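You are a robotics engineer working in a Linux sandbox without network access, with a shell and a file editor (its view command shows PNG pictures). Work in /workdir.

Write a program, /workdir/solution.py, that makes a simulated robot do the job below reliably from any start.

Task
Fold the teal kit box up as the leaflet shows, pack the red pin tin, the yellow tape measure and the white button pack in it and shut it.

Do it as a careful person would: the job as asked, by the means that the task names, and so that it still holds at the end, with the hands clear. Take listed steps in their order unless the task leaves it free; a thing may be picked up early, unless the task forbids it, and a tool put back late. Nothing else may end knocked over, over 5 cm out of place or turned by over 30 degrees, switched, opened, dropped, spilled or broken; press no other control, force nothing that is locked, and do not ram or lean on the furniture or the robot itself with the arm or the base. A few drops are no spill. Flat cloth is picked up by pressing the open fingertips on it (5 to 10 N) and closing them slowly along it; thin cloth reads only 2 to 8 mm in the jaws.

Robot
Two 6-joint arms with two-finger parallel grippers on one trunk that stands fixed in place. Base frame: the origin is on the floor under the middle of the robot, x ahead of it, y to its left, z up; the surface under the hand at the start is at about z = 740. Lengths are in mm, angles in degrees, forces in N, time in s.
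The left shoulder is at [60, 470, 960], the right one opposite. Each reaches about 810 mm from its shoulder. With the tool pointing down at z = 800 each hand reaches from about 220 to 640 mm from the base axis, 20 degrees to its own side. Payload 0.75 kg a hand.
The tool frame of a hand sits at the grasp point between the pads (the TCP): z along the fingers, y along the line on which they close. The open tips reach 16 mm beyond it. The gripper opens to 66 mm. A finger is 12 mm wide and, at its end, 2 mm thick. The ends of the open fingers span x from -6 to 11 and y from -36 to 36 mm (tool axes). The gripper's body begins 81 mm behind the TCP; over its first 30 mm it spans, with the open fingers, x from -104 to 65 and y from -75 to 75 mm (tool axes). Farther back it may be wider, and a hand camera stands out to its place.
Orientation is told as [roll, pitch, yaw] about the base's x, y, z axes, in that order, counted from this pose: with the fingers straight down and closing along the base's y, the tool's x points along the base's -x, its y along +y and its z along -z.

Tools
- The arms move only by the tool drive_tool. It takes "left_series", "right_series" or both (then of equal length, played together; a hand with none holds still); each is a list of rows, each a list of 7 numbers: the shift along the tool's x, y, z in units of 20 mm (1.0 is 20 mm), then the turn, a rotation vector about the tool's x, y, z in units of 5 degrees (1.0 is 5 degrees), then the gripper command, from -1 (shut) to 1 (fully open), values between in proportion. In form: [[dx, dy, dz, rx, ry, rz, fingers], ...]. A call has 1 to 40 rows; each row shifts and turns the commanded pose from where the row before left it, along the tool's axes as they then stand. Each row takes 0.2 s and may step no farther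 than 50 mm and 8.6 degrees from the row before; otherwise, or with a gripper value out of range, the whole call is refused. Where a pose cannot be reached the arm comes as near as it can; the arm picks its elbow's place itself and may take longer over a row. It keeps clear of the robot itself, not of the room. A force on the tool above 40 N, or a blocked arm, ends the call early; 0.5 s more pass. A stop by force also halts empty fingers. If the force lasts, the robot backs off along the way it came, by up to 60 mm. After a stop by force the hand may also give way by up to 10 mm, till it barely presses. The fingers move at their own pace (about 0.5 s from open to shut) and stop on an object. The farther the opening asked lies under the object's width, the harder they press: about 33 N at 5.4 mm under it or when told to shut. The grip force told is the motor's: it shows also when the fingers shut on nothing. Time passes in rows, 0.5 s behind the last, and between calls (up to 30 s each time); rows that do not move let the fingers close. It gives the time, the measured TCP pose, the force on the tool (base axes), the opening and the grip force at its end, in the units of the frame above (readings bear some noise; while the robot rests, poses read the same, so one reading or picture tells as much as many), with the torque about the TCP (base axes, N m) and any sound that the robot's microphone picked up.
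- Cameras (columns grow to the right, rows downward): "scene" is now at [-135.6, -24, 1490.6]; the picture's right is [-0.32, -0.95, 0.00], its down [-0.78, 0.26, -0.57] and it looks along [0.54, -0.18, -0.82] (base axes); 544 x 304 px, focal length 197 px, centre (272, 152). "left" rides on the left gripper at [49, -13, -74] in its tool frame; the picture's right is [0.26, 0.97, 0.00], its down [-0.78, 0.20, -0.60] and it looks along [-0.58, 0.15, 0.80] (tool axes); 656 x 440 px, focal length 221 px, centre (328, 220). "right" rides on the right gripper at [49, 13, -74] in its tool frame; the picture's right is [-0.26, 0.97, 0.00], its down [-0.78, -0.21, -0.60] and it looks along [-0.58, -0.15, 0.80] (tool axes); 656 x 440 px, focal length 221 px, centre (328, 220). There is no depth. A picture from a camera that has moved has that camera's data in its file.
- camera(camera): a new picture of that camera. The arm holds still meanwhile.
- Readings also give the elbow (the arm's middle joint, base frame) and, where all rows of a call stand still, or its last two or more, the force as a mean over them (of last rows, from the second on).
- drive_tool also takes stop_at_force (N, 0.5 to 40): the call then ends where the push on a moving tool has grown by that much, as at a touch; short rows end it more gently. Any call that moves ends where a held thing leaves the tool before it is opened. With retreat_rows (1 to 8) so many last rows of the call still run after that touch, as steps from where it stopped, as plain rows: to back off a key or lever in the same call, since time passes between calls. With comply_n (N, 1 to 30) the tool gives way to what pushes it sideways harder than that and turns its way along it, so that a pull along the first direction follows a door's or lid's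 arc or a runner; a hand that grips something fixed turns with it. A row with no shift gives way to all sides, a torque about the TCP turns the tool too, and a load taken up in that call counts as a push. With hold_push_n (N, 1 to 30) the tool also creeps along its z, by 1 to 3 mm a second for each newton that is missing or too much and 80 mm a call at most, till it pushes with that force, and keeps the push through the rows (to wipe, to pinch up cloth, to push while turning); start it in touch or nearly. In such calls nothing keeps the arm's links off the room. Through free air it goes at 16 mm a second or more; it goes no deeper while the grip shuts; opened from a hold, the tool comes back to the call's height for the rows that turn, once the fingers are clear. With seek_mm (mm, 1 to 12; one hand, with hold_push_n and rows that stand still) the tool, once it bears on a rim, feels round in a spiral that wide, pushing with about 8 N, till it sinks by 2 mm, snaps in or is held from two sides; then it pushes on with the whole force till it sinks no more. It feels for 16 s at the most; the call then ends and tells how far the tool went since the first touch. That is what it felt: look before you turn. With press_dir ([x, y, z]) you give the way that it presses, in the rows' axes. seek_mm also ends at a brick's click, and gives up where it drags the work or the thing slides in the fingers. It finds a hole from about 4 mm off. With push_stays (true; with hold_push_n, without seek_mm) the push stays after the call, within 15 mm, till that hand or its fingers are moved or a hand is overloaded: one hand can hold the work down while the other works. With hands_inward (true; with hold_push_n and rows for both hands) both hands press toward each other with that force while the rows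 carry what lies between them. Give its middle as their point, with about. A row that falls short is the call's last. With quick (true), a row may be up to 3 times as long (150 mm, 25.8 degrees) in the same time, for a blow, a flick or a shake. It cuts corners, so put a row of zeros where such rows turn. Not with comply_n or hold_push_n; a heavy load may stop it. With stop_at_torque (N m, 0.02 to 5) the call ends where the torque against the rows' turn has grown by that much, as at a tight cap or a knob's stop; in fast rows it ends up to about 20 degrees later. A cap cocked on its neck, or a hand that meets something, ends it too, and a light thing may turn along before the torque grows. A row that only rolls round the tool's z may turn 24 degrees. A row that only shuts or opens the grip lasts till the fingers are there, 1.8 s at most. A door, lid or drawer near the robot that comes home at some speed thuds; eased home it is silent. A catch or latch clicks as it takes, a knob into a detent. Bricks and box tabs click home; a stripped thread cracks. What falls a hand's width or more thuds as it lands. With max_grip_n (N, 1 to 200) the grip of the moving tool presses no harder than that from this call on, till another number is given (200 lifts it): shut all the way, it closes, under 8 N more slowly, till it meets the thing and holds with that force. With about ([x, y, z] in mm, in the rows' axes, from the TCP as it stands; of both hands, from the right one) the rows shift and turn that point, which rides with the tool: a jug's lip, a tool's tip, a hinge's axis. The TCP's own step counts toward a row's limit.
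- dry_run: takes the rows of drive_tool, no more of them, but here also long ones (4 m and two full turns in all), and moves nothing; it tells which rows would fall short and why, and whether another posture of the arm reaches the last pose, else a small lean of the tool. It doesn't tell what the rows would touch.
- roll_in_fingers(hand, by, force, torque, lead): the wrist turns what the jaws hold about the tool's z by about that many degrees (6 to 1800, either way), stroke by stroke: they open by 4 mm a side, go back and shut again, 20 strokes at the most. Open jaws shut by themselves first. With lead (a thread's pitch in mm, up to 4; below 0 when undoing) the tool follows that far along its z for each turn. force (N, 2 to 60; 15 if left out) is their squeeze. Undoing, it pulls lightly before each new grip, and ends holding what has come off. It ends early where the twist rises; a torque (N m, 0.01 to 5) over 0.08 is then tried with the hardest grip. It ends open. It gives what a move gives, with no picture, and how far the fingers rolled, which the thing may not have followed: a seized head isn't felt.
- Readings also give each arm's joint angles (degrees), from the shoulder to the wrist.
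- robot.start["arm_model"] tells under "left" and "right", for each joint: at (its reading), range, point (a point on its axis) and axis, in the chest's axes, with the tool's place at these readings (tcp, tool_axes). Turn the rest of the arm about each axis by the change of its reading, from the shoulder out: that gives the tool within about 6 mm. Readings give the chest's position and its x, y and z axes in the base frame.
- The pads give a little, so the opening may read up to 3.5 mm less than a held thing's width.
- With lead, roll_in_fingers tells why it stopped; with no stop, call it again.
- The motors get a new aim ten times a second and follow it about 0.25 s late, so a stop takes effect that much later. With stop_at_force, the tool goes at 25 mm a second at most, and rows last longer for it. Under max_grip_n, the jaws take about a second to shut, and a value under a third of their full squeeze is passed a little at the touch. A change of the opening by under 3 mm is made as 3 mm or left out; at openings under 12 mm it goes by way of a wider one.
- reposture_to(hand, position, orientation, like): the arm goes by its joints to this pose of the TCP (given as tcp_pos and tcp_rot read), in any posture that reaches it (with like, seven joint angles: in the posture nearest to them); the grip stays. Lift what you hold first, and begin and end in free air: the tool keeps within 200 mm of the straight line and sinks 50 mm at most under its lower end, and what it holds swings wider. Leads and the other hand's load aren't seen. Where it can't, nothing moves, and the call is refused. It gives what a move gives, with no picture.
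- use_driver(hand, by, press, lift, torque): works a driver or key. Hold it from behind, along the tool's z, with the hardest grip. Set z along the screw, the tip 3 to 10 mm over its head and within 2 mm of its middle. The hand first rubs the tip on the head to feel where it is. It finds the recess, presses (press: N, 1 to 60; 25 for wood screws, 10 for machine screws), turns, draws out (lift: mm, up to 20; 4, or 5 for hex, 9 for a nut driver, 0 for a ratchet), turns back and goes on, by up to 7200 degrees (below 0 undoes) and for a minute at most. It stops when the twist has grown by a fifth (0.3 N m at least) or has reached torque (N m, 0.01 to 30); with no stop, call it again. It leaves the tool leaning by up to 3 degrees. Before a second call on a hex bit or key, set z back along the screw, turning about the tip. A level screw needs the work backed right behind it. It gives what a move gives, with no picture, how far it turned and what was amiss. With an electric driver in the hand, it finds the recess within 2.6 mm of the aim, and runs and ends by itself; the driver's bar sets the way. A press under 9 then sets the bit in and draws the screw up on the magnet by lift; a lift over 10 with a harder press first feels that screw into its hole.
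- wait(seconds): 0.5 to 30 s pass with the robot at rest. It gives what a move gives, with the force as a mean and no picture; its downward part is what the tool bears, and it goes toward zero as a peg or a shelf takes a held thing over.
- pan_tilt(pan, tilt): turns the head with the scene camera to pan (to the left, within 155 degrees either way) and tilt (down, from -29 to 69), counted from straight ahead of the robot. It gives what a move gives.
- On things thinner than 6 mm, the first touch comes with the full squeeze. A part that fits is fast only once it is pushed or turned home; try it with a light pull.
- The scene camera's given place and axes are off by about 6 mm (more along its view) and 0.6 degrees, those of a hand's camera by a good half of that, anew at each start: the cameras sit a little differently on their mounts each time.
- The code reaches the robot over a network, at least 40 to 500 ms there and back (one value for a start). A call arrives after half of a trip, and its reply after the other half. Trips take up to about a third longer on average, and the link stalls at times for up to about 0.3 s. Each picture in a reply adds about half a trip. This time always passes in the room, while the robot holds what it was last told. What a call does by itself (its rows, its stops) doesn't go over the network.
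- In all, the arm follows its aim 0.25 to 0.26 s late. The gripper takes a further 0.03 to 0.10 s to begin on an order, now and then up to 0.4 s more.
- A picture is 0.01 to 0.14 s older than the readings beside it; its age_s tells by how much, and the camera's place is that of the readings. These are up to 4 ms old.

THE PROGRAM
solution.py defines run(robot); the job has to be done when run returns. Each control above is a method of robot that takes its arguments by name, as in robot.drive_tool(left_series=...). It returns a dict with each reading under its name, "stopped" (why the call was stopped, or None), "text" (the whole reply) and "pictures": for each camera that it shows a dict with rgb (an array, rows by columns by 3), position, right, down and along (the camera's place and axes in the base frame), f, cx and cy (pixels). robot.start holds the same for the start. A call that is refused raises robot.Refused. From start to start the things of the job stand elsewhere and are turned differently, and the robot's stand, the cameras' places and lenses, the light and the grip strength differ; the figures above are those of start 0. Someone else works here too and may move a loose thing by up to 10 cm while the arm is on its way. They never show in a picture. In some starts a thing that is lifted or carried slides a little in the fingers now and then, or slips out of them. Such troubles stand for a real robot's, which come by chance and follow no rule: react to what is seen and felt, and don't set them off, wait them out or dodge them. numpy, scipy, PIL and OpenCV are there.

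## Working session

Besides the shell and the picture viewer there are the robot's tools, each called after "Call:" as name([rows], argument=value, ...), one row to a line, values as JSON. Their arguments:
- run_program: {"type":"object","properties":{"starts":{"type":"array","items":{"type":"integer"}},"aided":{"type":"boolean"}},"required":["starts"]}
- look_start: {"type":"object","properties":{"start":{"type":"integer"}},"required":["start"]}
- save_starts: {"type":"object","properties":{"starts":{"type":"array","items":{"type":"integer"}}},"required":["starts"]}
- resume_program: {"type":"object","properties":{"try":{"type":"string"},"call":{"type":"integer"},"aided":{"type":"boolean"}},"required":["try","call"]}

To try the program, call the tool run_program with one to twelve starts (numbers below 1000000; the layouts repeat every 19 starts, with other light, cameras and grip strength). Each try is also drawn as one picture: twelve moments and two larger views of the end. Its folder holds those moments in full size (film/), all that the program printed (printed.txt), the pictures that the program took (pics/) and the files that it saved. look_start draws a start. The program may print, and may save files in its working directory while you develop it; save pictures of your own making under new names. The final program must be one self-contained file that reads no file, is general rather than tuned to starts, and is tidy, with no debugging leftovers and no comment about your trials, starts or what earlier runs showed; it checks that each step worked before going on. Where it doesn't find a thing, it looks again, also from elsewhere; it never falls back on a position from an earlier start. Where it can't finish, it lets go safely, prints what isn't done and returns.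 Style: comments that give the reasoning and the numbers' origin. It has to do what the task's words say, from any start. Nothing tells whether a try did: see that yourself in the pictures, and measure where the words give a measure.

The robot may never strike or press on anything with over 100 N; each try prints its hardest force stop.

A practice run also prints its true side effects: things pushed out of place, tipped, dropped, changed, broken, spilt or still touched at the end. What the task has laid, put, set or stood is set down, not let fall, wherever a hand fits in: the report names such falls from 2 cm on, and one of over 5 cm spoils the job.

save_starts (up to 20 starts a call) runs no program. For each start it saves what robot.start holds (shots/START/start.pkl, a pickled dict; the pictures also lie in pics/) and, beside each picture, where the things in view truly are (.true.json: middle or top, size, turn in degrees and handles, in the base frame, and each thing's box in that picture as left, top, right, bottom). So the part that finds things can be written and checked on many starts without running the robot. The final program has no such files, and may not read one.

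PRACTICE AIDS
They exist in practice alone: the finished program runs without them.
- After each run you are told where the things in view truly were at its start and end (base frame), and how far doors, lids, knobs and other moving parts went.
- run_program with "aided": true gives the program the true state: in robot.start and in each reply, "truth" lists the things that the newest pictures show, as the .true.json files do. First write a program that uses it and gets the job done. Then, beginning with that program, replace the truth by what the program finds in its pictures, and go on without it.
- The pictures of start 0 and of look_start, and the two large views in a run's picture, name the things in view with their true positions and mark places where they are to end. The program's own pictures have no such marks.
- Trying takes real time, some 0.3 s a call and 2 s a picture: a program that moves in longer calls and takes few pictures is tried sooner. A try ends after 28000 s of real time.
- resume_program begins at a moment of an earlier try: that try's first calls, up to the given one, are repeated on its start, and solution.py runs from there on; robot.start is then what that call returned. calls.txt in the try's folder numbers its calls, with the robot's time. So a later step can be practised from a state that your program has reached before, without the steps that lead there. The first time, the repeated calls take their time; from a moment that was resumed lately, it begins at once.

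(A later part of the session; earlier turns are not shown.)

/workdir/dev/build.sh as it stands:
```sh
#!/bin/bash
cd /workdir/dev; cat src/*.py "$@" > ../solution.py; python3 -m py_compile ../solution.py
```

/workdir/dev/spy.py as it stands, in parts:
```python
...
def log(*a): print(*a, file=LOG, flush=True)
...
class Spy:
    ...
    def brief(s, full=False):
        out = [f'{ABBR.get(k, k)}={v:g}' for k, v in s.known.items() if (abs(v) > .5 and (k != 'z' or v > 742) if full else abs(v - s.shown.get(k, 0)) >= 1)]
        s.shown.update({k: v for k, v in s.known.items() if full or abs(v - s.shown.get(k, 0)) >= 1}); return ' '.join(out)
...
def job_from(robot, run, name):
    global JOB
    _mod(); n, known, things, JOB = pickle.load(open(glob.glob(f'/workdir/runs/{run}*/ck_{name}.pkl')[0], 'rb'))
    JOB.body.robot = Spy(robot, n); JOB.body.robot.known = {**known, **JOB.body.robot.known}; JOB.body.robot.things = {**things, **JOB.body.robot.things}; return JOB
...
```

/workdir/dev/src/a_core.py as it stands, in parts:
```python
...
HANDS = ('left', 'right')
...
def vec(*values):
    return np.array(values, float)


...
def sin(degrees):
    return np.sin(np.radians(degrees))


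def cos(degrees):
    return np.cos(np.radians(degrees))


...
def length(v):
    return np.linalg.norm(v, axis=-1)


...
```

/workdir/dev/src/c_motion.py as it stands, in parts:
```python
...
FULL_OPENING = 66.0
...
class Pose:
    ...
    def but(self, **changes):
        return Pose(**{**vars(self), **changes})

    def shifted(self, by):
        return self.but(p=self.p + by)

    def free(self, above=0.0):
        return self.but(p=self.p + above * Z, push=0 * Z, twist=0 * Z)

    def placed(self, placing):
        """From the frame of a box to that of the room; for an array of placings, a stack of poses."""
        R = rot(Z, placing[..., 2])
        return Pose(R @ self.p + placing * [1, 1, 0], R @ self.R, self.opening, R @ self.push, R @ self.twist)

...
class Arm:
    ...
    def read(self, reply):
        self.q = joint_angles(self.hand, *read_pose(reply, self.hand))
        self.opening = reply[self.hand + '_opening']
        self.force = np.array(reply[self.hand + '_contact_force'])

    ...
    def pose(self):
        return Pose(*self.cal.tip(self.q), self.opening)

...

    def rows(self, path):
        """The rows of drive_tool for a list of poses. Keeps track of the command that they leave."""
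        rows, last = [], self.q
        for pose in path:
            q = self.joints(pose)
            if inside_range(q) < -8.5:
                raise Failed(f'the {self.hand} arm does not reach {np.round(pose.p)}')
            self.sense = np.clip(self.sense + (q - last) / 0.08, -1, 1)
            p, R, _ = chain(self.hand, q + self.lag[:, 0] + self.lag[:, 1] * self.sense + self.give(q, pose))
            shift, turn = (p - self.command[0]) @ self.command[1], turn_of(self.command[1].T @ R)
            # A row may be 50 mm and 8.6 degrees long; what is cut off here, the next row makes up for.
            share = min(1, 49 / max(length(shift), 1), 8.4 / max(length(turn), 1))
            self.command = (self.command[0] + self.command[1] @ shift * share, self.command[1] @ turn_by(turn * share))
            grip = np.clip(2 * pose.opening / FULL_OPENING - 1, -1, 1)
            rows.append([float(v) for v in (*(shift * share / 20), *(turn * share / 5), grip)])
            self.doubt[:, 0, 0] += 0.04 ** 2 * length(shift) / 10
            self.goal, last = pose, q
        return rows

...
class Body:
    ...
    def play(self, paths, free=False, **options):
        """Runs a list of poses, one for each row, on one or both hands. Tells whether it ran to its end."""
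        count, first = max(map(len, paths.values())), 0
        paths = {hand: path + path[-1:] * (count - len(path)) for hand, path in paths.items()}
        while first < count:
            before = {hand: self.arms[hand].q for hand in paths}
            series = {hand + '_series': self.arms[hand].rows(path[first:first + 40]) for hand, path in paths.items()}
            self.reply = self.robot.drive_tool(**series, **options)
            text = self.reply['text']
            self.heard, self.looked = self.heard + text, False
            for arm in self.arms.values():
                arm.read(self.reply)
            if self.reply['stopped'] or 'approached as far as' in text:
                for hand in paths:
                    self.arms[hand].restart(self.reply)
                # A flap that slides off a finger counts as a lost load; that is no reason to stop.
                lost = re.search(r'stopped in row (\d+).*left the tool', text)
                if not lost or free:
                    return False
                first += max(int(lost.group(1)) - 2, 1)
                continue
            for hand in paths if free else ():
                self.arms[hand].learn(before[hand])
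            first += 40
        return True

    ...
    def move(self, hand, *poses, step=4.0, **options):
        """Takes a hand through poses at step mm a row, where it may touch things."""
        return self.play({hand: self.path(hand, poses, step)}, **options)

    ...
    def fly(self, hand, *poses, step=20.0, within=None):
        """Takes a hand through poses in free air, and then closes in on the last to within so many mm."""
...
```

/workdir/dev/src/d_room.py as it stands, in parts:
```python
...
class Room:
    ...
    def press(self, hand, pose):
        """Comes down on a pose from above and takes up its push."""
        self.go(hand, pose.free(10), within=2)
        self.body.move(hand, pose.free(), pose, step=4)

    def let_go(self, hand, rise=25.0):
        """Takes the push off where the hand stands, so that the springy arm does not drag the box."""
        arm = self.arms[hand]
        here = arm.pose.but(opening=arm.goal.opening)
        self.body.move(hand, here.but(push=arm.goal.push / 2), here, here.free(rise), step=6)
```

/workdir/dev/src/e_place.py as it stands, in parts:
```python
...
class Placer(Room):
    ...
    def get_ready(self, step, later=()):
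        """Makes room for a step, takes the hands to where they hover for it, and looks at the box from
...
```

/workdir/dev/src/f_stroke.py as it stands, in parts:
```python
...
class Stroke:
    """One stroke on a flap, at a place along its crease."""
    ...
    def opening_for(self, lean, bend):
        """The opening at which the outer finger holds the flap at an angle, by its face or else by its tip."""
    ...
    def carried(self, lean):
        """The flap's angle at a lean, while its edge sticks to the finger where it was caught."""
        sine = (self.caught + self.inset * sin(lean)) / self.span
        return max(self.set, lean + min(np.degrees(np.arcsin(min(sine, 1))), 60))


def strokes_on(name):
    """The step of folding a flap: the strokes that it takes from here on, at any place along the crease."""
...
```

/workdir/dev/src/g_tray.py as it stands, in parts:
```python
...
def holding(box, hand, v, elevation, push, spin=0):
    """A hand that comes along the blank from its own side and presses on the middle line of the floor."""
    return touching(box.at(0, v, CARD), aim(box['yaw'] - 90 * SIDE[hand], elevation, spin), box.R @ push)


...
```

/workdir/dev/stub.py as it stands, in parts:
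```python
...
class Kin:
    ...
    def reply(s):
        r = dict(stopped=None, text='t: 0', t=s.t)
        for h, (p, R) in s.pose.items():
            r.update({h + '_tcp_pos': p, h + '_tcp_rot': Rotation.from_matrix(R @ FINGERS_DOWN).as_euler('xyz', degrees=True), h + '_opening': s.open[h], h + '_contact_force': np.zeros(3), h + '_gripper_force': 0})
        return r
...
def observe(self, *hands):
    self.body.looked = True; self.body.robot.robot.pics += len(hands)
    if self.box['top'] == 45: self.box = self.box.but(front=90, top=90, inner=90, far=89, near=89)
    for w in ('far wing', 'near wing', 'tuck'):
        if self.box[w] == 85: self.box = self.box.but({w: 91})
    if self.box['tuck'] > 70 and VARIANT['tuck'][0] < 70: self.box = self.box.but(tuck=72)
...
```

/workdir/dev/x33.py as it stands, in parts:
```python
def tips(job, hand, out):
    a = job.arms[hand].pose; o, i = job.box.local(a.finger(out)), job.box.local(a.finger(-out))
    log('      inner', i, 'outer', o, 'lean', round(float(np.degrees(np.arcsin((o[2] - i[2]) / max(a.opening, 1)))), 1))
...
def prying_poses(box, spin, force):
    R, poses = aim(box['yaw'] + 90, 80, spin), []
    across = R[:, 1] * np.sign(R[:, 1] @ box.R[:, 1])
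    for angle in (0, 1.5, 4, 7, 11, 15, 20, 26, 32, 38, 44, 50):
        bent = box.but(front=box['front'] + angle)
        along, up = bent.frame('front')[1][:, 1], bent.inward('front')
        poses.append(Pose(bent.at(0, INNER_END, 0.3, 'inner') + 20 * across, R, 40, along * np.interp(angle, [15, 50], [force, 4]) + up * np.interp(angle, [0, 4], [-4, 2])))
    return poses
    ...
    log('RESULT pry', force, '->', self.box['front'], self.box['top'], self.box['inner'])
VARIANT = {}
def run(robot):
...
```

```bash
cd /workdir/dev; python3 - <<'E'
s=open('x33.py').read()
s=s[:s.index('VARIANT = {}')]
s+='''
def creep(self, name, hand, along, G, P):
    body, stroke = self.body, Stroke(self.box, name, along); log('CREEP', name, G, P)
    body.fly(hand, stroke.start.free(12), within=1.2)
    body.move(hand, stroke.start, stroke.pose(-3, stroke.opening, P), step=3); tips(self, hand, stroke.outward)
    body.play({hand: [stroke.holding(-3, stroke.set, P).but(opening=30)] * 6}, max_grip_n=G); tips(self, hand, stroke.outward)
    for a in (0, 3, 3, 3, 5, 5, 5, 7, 7, 9, 9, 11, 13, 15, 18):
        body.play({hand: [stroke.holding(a, stroke.carried(a), P).but(opening=30)] * 2}, max_grip_n=G); tips(self, hand, stroke.outward); log('      flap', body.robot.known[name], 't', body.reply['t'])
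        if self.arms[hand].opening < 33: break
    body.move(hand, stroke.pose(a - 3, 60, 6), stroke.pose(0, stroke.opening, 0).free(8), step=10)
    body.fly(hand, stroke.hover); self.observe(hand)
def fast(self, name, hand, along, G, P, leans):
    body, stroke = self.body, Stroke(self.box, name, along); log('FAST', name, G, P, leans); lean = leans[-1]
    body.fly(hand, stroke.start.free(12), within=1.2)
    body.move(hand, stroke.start, stroke.pose(-3, stroke.opening, P), step=3); tips(self, hand, stroke.outward)
    body.play({hand: [stroke.holding(-3, stroke.set, P).but(opening=30)] * 6 + [stroke.holding(a, stroke.carried(a), P - a / 8).but(opening=30) for a in leans]}, max_grip_n=G, quick=True); tips(self, hand, stroke.outward)
    reached = stroke.carried(lean)
    wide = np.minimum(stroke.opening_for(lean, reached) + vec(6, 14), FULL_OPENING)
    body.move(hand, stroke.pose(lean - 22, wide[0], 6), stroke.pose(lean - 32, wide[1], 0), stroke.pose(8, stroke.opening, 0).free(8), step=10)
    body.fly(hand, stroke.hover); self.observe(hand); log('RESULT', name, '->', self.box[name])
def fast_pry(self, force):
    spin, hold = self.get_ready(pry_step); body, box = self.body, self.box; V = box.R[:, 1]; log('PRY', spin, force)
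    poses = prying_poses(box, spin, force); off = poses[0].free().shifted(-5 * V)
    self.press('left', hold.placed(box.placing))
    body.fly('right', off.free(10), within=1.5)
    body.move('right', off, off.but(push=-4 * Z), poses[0].but(push=3 * V - 4 * Z), poses[0], step=3); tips(self, 'right', -V)
    body.play({'right': [poses[i] for i in (5, 8, 11)]}); tips(self, 'right', -V)
    body.move('right', poses[-1].free(), poses[-1].free(15).shifted(-15 * V), step=8)
    body.fly('right', poses[-1].free(40).shifted(-50 * V)); self.let_go('left'); self.observe(*HANDS)
    log('RESULT pry', force, '->', self.box['front'], self.box['top'], self.box['inner'])
VARIANT = {}
def run(robot):
    job = job_from(robot, '033_start18', 'survey')
    creep(job, 'far', *job.get_ready(strokes_on('far'), [pry_step]), 14, 20)
    fast(job, 'tuck', *job.get_ready(strokes_on('tuck'), [pry_step]), 12, 19, (15, 35, 50))
    fast(job, 'far wing', *job.get_ready(strokes_on('far wing'), [pry_step]), 12, 19, (15, 35, 50))
    fast_pry(job, 8)
    print(job.body.robot.brief(True))
'''
open('x34.py','w').write(s)
s=open('src/c_motion.py').read()
s=s.replace("def rows(self, path):","def rows(self, path, quick=False):")
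s=s.replace("""            # A row may be 50 mm and 8.6 degrees long; what is cut off here, the next row makes up for.
            share = min(1, 49 / max(length(shift), 1), 8.4 / max(length(turn), 1))""","""            # A row may be 50 mm and 8.6 degrees long, a quick one thrice that; the next row makes up for the rest.
            share = min(1, (3 if quick else 1) / max(length(shift) / 49, length(turn) / 8.4, 0.1))""")
s=s.replace("""            series = {hand + '_series': self.arms[hand].rows(path[first:first + 40]) for hand, path in paths.items()}""","""            series = {hand + '_series': self.arms[hand].rows(path[first:first + 40], 'quick' in options)
                      for hand, path in paths.items()}""")
open('src/c_motion.py','w').write(s)
E
./build.sh spy.py truth.py x34.py
```

```text
(no output)
```

Call:
resume_program(try="033_start18", call=25, aided=true)

```text
start 18: the program ran to its end; ended at 195 s after 82 calls; force stops 0; side effects: none; picture: runs/034_start18/film.png
truly, at the start (base frame, mm): teal kit box middle [282.0, 136.0, 741.0], turned -15.0 degrees; red pin tin middle [473.0, -210.0, 759.0], turned 66.0 degrees; teal kit box inside top [282.0, 137.0, 743.0], turned -15.0 degrees; yellow tape measure middle [393.0, -169.0, 758.0], turned 43.0 degrees; white button pack middle [313.0, -129.0, 759.0], turned 59.0 degrees; teal kit box right side middle [393.0, 105.0, 741.0], turned to 0.0 degrees (shut 90.0, open 0.0); teal kit box right front ear middle [365.0, 7.0, 741.0], turned to -0.0 degrees (shut 90.0, open 0.0); teal kit box front wall middle [255.0, 37.0, 741.0], turned to -0.0 degrees (shut 90.0, open 0.0); teal kit box wall top middle [247.0, 9.0, 741.0], turned to -0.0 degrees (shut 90.0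, open 0.0); teal kit box right back ear middle [419.0, 204.0, 741.0], turned to 0.0 degrees (shut 90.0, open 0.0); teal kit box inner wall middle [240.0, -18.0, 741.0], turned to -0.0 degrees (shut 90.0, open 0.0); teal kit box back wall middle [309.0, 234.0, 741.0], turned to -0.0 degrees (shut 90.0, open 0.0); box leaflet middle [581.0, 205.0, 873.0], turned -86.0 degrees; notions board middle [393.0, -169.0, 744.0], turned 63.0 degrees; teal kit box left back ear middle [198.0, 264.0, 741.0], turned to 0.0 degrees (shut 90.0, open 0.0); teal kit box right lid wing middle [436.0, 304.0, 741.0], turned to 0.0 degrees (shut 90.0, open 0.0)
truly, at the end (base frame, mm): teal kit box middle [288.0, 141.0, 742.0], turned -10.0 degrees; red pin tin middle [473.0, -210.0, 759.0], turned 66.0 degrees; teal kit box inside top [288.0, 143.0, 743.0], turned -10.0 degrees; yellow tape measure middle [393.0, -169.0, 758.0], turned 43.0 degrees; white button pack middle [313.0, -129.0, 759.0], turned 59.0 degrees; teal kit box back wall middle [307.0, 241.0, 742.0], turned to -0.0 degrees (shut 90.0, open 0.0); teal kit box left side middle [175.0, 162.0, 742.0], turned to 0.0 degrees (shut 90.0, open 0.0); teal kit box right side middle [401.0, 120.0, 742.0], turned to 0.3 degrees (shut 90.0, open 0.0); teal kit box inner wall middle [259.0, -16.0, 743.0], turned to -0.8 degrees (shut 90.0, open 0.0); teal kit box right back ear middle [419.0, 220.0, 742.0], turned to 0.0 degrees (shut 90.0, open 0.0); teal kit box front wall middle [269.0, 40.0, 742.0], turned to 1.6 degrees (shut 90.0, open 0.0); teal kit box wall top middle [264.0, 12.0, 743.0], turned to -0.4 degrees (shut 90.0, open 0.0); teal kit box lid middle [324.0, 337.0, 741.0], turned to -0.0 degrees (shut 90.0,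 open 0.0); teal kit box left front ear middle [157.0, 61.0, 742.0], turned to 0.1 degrees (shut 90.0, open 0.0); teal kit box right front ear middle [382.0, 19.0, 742.0], turned to 0.0 degrees (shut 90.0, open 0.0); teal kit box left lid wing middle [223.0, 359.0, 742.0], turned to 0.1 degrees (shut 90.0, open 0.0)
truly, parts that move: teal kit box right side turns from 90 (shut) to 0 (open) degrees: 0 at the start, 0 to 14.9 on the way, 0.3 at the end; teal kit box right front ear turns from 90 (shut) to 0 (open) degrees: -0 at the start, -0 to -0 on the way, 0 at the end; teal kit box front wall turns from 90 (shut) to 0 (open) degrees: -0 at the start, -0 to 1.6 on the way, 1.6 at the end; teal kit box wall top turns from 90 (shut) to 0 (open) degrees: -0 at the start, -0.4 to 0.1 on the way, -0.4 at the end; teal kit box right back ear turns from 90 (shut) to 0 (open) degrees: 0 at the start, 0 to 0 on the way, 0 at the end; teal kit box inner wall turns from 90 (shut) to 0 (open) degrees: -0 at the start, -0.8 to -0 on the way, -0.8 at the end; teal kit box back wall turns from 90 (shut) to 0 (open) degrees: -0 at the start, -0 to -0 on the way, -0 at the end; teal kit box left back ear turns from 90 (shut) to 0 (open) degrees: 0 at the start, 0 to 0 on the way, 0 at the end
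x=288 y=141 yaw=-10 fr=1.6 in=-0.8 Fw=3.7
```

```bash
cd /workdir/dev; ./lg 034 150 | grep -E '^(RESULT|PRY|FAST|CREEP| inner| flap| [0-9]+ (creep|fast)| !|Trace)' | awk '/ [0-9]+ (creep|fast)/{l=$0; next} /^ inner/{sub(/ [0-9]+ [a-z_]* [lr] \[[^]]*\]/,"",l); printf "\n%s %s", $0, l; next} /^ flap/{printf "%s",$0; next} {printf "\n%s",$0}'
```

```text
CREEP far 14 20
 inner [86.9 54.6 3.1] outer [147. 54.3 0.1] lean -2.9  e[2. -0.5 0.3] F[-3 3 26] o60 g1 | 
 inner [87.9 54.4 3.] outer [141.3 54.1 0.7] lean -2.5  e[2.1 -0.7 0.4] F[3 0 16] o53 g12 | x=283 y=135
 inner [87.9 54.5 3.2] outer [141.1 54.2 3.6] lean 0.4  e[1.8 -0.6 0.5] F[6 -2 16] o53 g13 | F=3.6 flap 3.6 t 86.7
 inner [87.8 54.4 3.5] outer [140.9 54.2 6.4] lean 3.2  e[1.8 -0.7 0.6] F[5 -1 16] o53 g12 | F=6.5 flap 6.5 t 87.8
 inner [87.7 54.3 3.4] outer [140.8 54.2 6.4] lean 3.3  e[1.7 -0.7 0.6] F[7 -3 16] o53 g12 |  flap 6.6 t 88.9
 inner [87.6 54.3 3.5] outer [140.7 54.2 6.6] lean 3.4  e[1.6 -0.7 0.7] F[1 0 16] o53 g11 |  flap 6.6 t 90.0
 inner [87.4 54.5 3.4] outer [140.4 54.4 8.2] lean 5.2  e[1.4 -0.5 0.5] F[6 -3 14] o53 g11 | F=8.6 flap 8.6 t 91.1
 inner [87.4 54.5 3.4] outer [140.3 54.4 8.4] lean 5.3  e[1.4 -0.5 0.6] F[2 0 17] o53 g12 |  flap 8.8 t 92.1
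 inner [87.4 54.5 3.4] outer [140.3 54.5 8.4] lean 5.3  e[1.4 -0.5 0.6] F[4 0 21] o53 g12 |  flap 8.8 t 93.2
 inner [87.6 54.6 3.3] outer [140. 54.6 10.] lean 7.3  e[1.5 -0.4 0.4] F[4 -1 15] o53 g13 | F=10.8 flap 10.8 t 94.8
 inner [87.6 54.7 3.3] outer [140. 54.6 10.] lean 7.3  e[1.5 -0.3 0.4] F[4 0 18] o53 g13 |  flap 10.9 t 95.9
 inner [87.5 54.5 3.4] outer [139.6 54.6 11.6] lean 8.9  e[1.4 -0.5 0.3] F[7 -1 15] o53 g13 | F=12.5 flap 12.5 t 97.0
 inner [87.4 54.5 3.4] outer [139.5 54.5 11.6] lean 8.9  e[1.3 -0.5 0.3] F[7 -2 15] o53 g13 |  flap 12.5 t 98.1
 inner [87.5 54.6 3.5] outer [139.3 54.7 13.9] lean 11.3  e[1.4 -0.4 0.6] F[6 -1 15] o53 g12 | F=14.9 flap 14.9 t 99.2
 inner [91. 54.2 3.4] outer [124. 54.6 10.7] lean 12.4  e[-4.2 -0.6 -2.] F[0 0 16] o34 g0 | F=0.3 flap 0.3 t 100.8
 inner [91.7 54.3 3.6] outer [120.4 54.5 10.8] lean 14.0  e[-5.4 -0.6 -2.8] F[0 2 17] o30 g0 |  flap 0.3 t 101.8
FAST tuck 12 19 (15, 35, 50)
 inner [0.6 267.1 2.8] outer [0.8 320. 0.1] lean -2.9  e[0.7 -0.2 -0.1] F[0 2 27] o53 g0 | 
 inner [1.7 266.6 4.7] outer [1.3 286. 27.1] lean 48.9  e[1.5 -5.7 -4.5] F[-2 0 8] o30 g0 | x=280 y=135
RESULT tuck -> 0.1
FAST far wing 12 19 (15, 35, 50)
 inner [80.2 204.7 2.8] outer [132.2 204.9 0.1] lean -3.0  e[-0.4 -0.2 -0.1] F[4 -1 19] o52 g0 | 
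 ! 68 ["left hand out of reach, approached as far as the arm can: row 8 (row 8: the arm can't take that pose from this posture; short by 4.0 mm and 9.
 inner [81.7 203.9 3.2] outer [109.9 204.5 16.5] lean 25.3  e[0. 0. 0.] F[1 1 6] o31 g0 | Fw=3.7
 ! 69 ["left hand out of reach, approached as far as the arm can: row 3 (row 3: the arm can't take that pose from this posture; short by 5.0 mm and 2.
RESULT far wing -> 3.7
PRY -90 8
 inner [-0.4 -142.4 7.6] outer [-1. -182.5 0.3] lean -10.2  e[-0.7 0.6 0.1] F[0 -9 4] o41 g2 | 
 inner [-6.2 -103.8 86.8] outer [-6. -143.1 79.4] lean -10.6  e[-6.1 2.5 -2.4] F[-2 -7 1] o40 g0 | fr=1.6
RESULT pry 8 -> 1.6 -0.4 -0.8
```

```bash
cd /workdir/dev
cat > /tmp/st.py <<'E'
import numpy as np
from scipy.optimize import brentq
r=np.radians
def M(a,rest): return min(50+7*(a-rest),115+2*a)
def d(a): return np.array([-np.cos(r(a)),np.sin(r(a))])   # along the flap, (v,z)
def n(a): return np.array([np.sin(r(a)),np.cos(r(a))])    # folding direction
def mom(arm,F): return arm[1]*F[0]-arm[0]*F[1]
def state(f,b,s,rest,ears,ratio=None):
    def solve(t):
        i=b-t; P1=51*d(f); P2=P1+6.7*d(f+t); P=P2+s*d(f+b)-1.45*n(f+b)
        if ratio is None:
            A=np.array([[P[1],-P[0]],[(P-P2)[1],-(P-P2)[0]]]); F=np.linalg.solve(A,[M(f,rest[0]),M(i,rest[2])])
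        else:
            u=n(f+b)+ratio*d(f+b); F=u*M(i,rest[2])/mom(P-P2,u)
        return mom(P-P1,F)-ears-M(t,rest[1]),F,P
    t=brentq(lambda t:solve(t)[0],0,b); _,F,P=solve(t)
    L=(M(f,rest[0])-mom(P,F))/28
    print(f'front {f} beta {b} s {s}: top {t:.0f} inner {b-t:.0f} F {F.round(1)} N {F@n(f+b):.1f} T/N {F@d(f+b)/(F@n(f+b)):.2f} L {L:.1f} net {(F+[max(L,0),0]).round(1)} tip {(P+[-76.6,1.45]).round(0)}')
print('curl')
for f,b in ((45,20),(60,24),(70,30),(78,45),(80,65),(80,85)): state(f,b,38,(15,3,2),0)
print('roll')
for f,b in ((65,42),(80,52),(80,70),(80,85),(80,100),(83,115)): state(f,b,16,(40,22,14),np.interp(b,[60,100],[0,35]))
for f,b,s in ((83,115,16),(86,130,18),(88,145,20),(90,160,23),(90,170,25),(90,180,27)):
    for k in (0.3,0.7): state(f,b,s,(40,22,14),35,k)
E
python3 /tmp/st.py
```

```text
curl
front 45 beta 20 s 38: top 12 inner 8 F [ 3.  -0.4] N 2.6 T/N -0.62 L 0.0 net [ 3.  -0.4] tip [-134.   77.]
front 60 beta 24 s 38: top 14 inner 10 F [ 3.  -0.9] N 2.9 T/N -0.41 L -0.0 net [ 3.  -0.9] tip [-109.   90.]
front 70 beta 30 s 38: top 17 inner 13 F [ 3.1 -2.3] N 3.4 T/N -0.50 L 0.0 net [ 3.1 -2.3] tip [-89.  94.]
front 78 beta 45 s 38: top 28 inner 17 F [ 2.7 -3.2] N 4.0 T/N -0.30 L -0.0 net [ 2.7 -3.2] tip [-66.  90.]
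front 80 beta 65 s 38: top 39 inner 26 F [ 2.3 -3.8] N 4.4 T/N -0.06 L 0.0 net [ 2.3 -3.8] tip [-52.  81.]
front 80 beta 85 s 38: top 50 inner 35 F [ 2.  -4.5] N 4.8 T/N 0.16 L 0.0 net [ 2.  -4.5] tip [-45.  68.]
roll
front 65 beta 42 s 16: top 27 inner 15 F [ 3.5 -1. ] N 3.7 T/N 0.02 L 0.0 net [ 3.5 -1. ] tip [-95.  70.]
front 80 beta 52 s 16: top 32 inner 20 F [ 3.8 -4.2] N 5.6 T/N -0.11 L 0.0 net [ 3.8 -4.2] tip [-73.  71.]
front 80 beta 70 s 16: top 42 inner 28 F [ 3.1 -9.1] N 9.4 T/N -0.19 L 0.0 net [ 3.1 -9.1] tip [-69.  67.]
front 80 beta 85 s 16: top 52 inner 33 F [  2.6 -11. ] N 11.2 T/N -0.03 L 0.0 net [  2.6 -11. ] tip [-66.  62.]
front 80 beta 100 s 16: top 59 inner 41 F [  2.3 -12.1] N 12.1 T/N 0.19 L 0.0 net [  2.3 -12.1] tip [-64.  58.]
front 83 beta 115 s 16: top 70 inner 45 F [  1.5 -13.4] N 12.3 T/N 0.45 L 0.0 net [  1.5 -13.4] tip [-61.  52.]
front 83 beta 115 s 16: top 68 inner 47 F [ -0.3 -13.3] N 12.7 T/N 0.30 L 3.3 net [  3.  -13.3] tip [-61.  52.]
front 83 beta 115 s 16: top 73 inner 42 F [  4.2 -13.7] N 11.7 T/N 0.70 L -5.0 net [  4.2 -13.7] tip [-61.  51.]
front 86 beta 130 s 18: top 73 inner 57 F [ -4.3 -12.3] N 12.4 T/N 0.30 L 9.1 net [  4.8 -12.3] tip [-58.  45.]
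front 86 beta 130 s 18: top 79 inner 51 F [ -0.2 -14. ] N 11.4 T/N 0.70 L 1.5 net [  1.2 -14. ] tip [-58.  45.]
front 88 beta 145 s 20: top 77 inner 68 F [ -7.6 -10.3] N 12.3 T/N 0.30 L 14.0 net [  6.4 -10.3] tip [-59.  39.]
front 88 beta 145 s 20: top 84 inner 61 F [ -4.2 -13. ] N 11.2 T/N 0.70 L 7.5 net [  3.3 -13. ] tip [-59.  38.]
front 90 beta 160 s 23: top 81 inner 79 F [-9.8 -7.3] N 11.7 T/N 0.30 L 17.2 net [ 7.5 -7.3] tip [-61.  32.]
front 90 beta 160 s 23: top 89 inner 71 F [ -7.5 -10.7] N 10.7 T/N 0.70 L 12.5 net [  5.  -10.7] tip [-61.  31.]
front 90 beta 170 s 25: top 83 inner 87 F [-10.6  -5.3] N 11.4 T/N 0.30 L 18.6 net [ 8.  -5.3] tip [-64.  29.]
front 90 beta 170 s 25: top 92 inner 78 F [-9. -9.] N 10.4 T/N 0.70 L 15.0 net [ 6. -9.] tip [-64.  28.]
front 90 beta 180 s 27: top 85 inner 95 F [-11.1  -3.3] N 11.1 T/N 0.30 L 19.3 net [ 8.2 -3.3] tip [-68.  26.]
front 90 beta 180 s 27: top 95 inner 85 F [-10.2  -7.1] N 10.2 T/N 0.70 L 17.0 net [ 6.8 -7.1] tip [-68.  25.]
```

```bash
cd /workdir/dev; ls; wc -l src/*.py *.py
```

```text
a_core.py
all.sh
b_vision.py
ba.py
build.sh
c_motion.py
cal.py
devtools.py
e1.py
env.py
fing.py
hinges.py
kin.py
lg
lib0.py
lib1.py
mont.py
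off.py
old
r.py
rect.py
rob0.py
spy.py
src
stiff.py
stub.py
test1.py
trk.py
trk2.py
trueposes.npy
truth.py
util.py
x33.py
x34.py
   241 src/a_core.py
   277 src/b_vision.py
   215 src/c_motion.py
   186 src/d_room.py
   166 src/e_place.py
   125 src/f_stroke.py
   159 src/g_tray.py
   144 src/h_lid.py
    68 src/i_pack.py
    56 src/j_job.py
   220 a_core.py
   277 b_vision.py
    70 ba.py
   186 c_motion.py
    26 cal.py
    52 devtools.py
    31 e1.py
    13 env.py
    45 fing.py
    22 hinges.py
    41 kin.py
    17 lib0.py
    23 lib1.py
    20 mont.py
     5 off.py
     5 r.py
    17 rect.py
    46 rob0.py
    77 spy.py
    27 stiff.py
    53 stub.py
    11 test1.py
    13 trk.py
     9 trk2.py
    35 truth.py
    15 util.py
    58 x33.py
    81 x34.py
  3132 total
```

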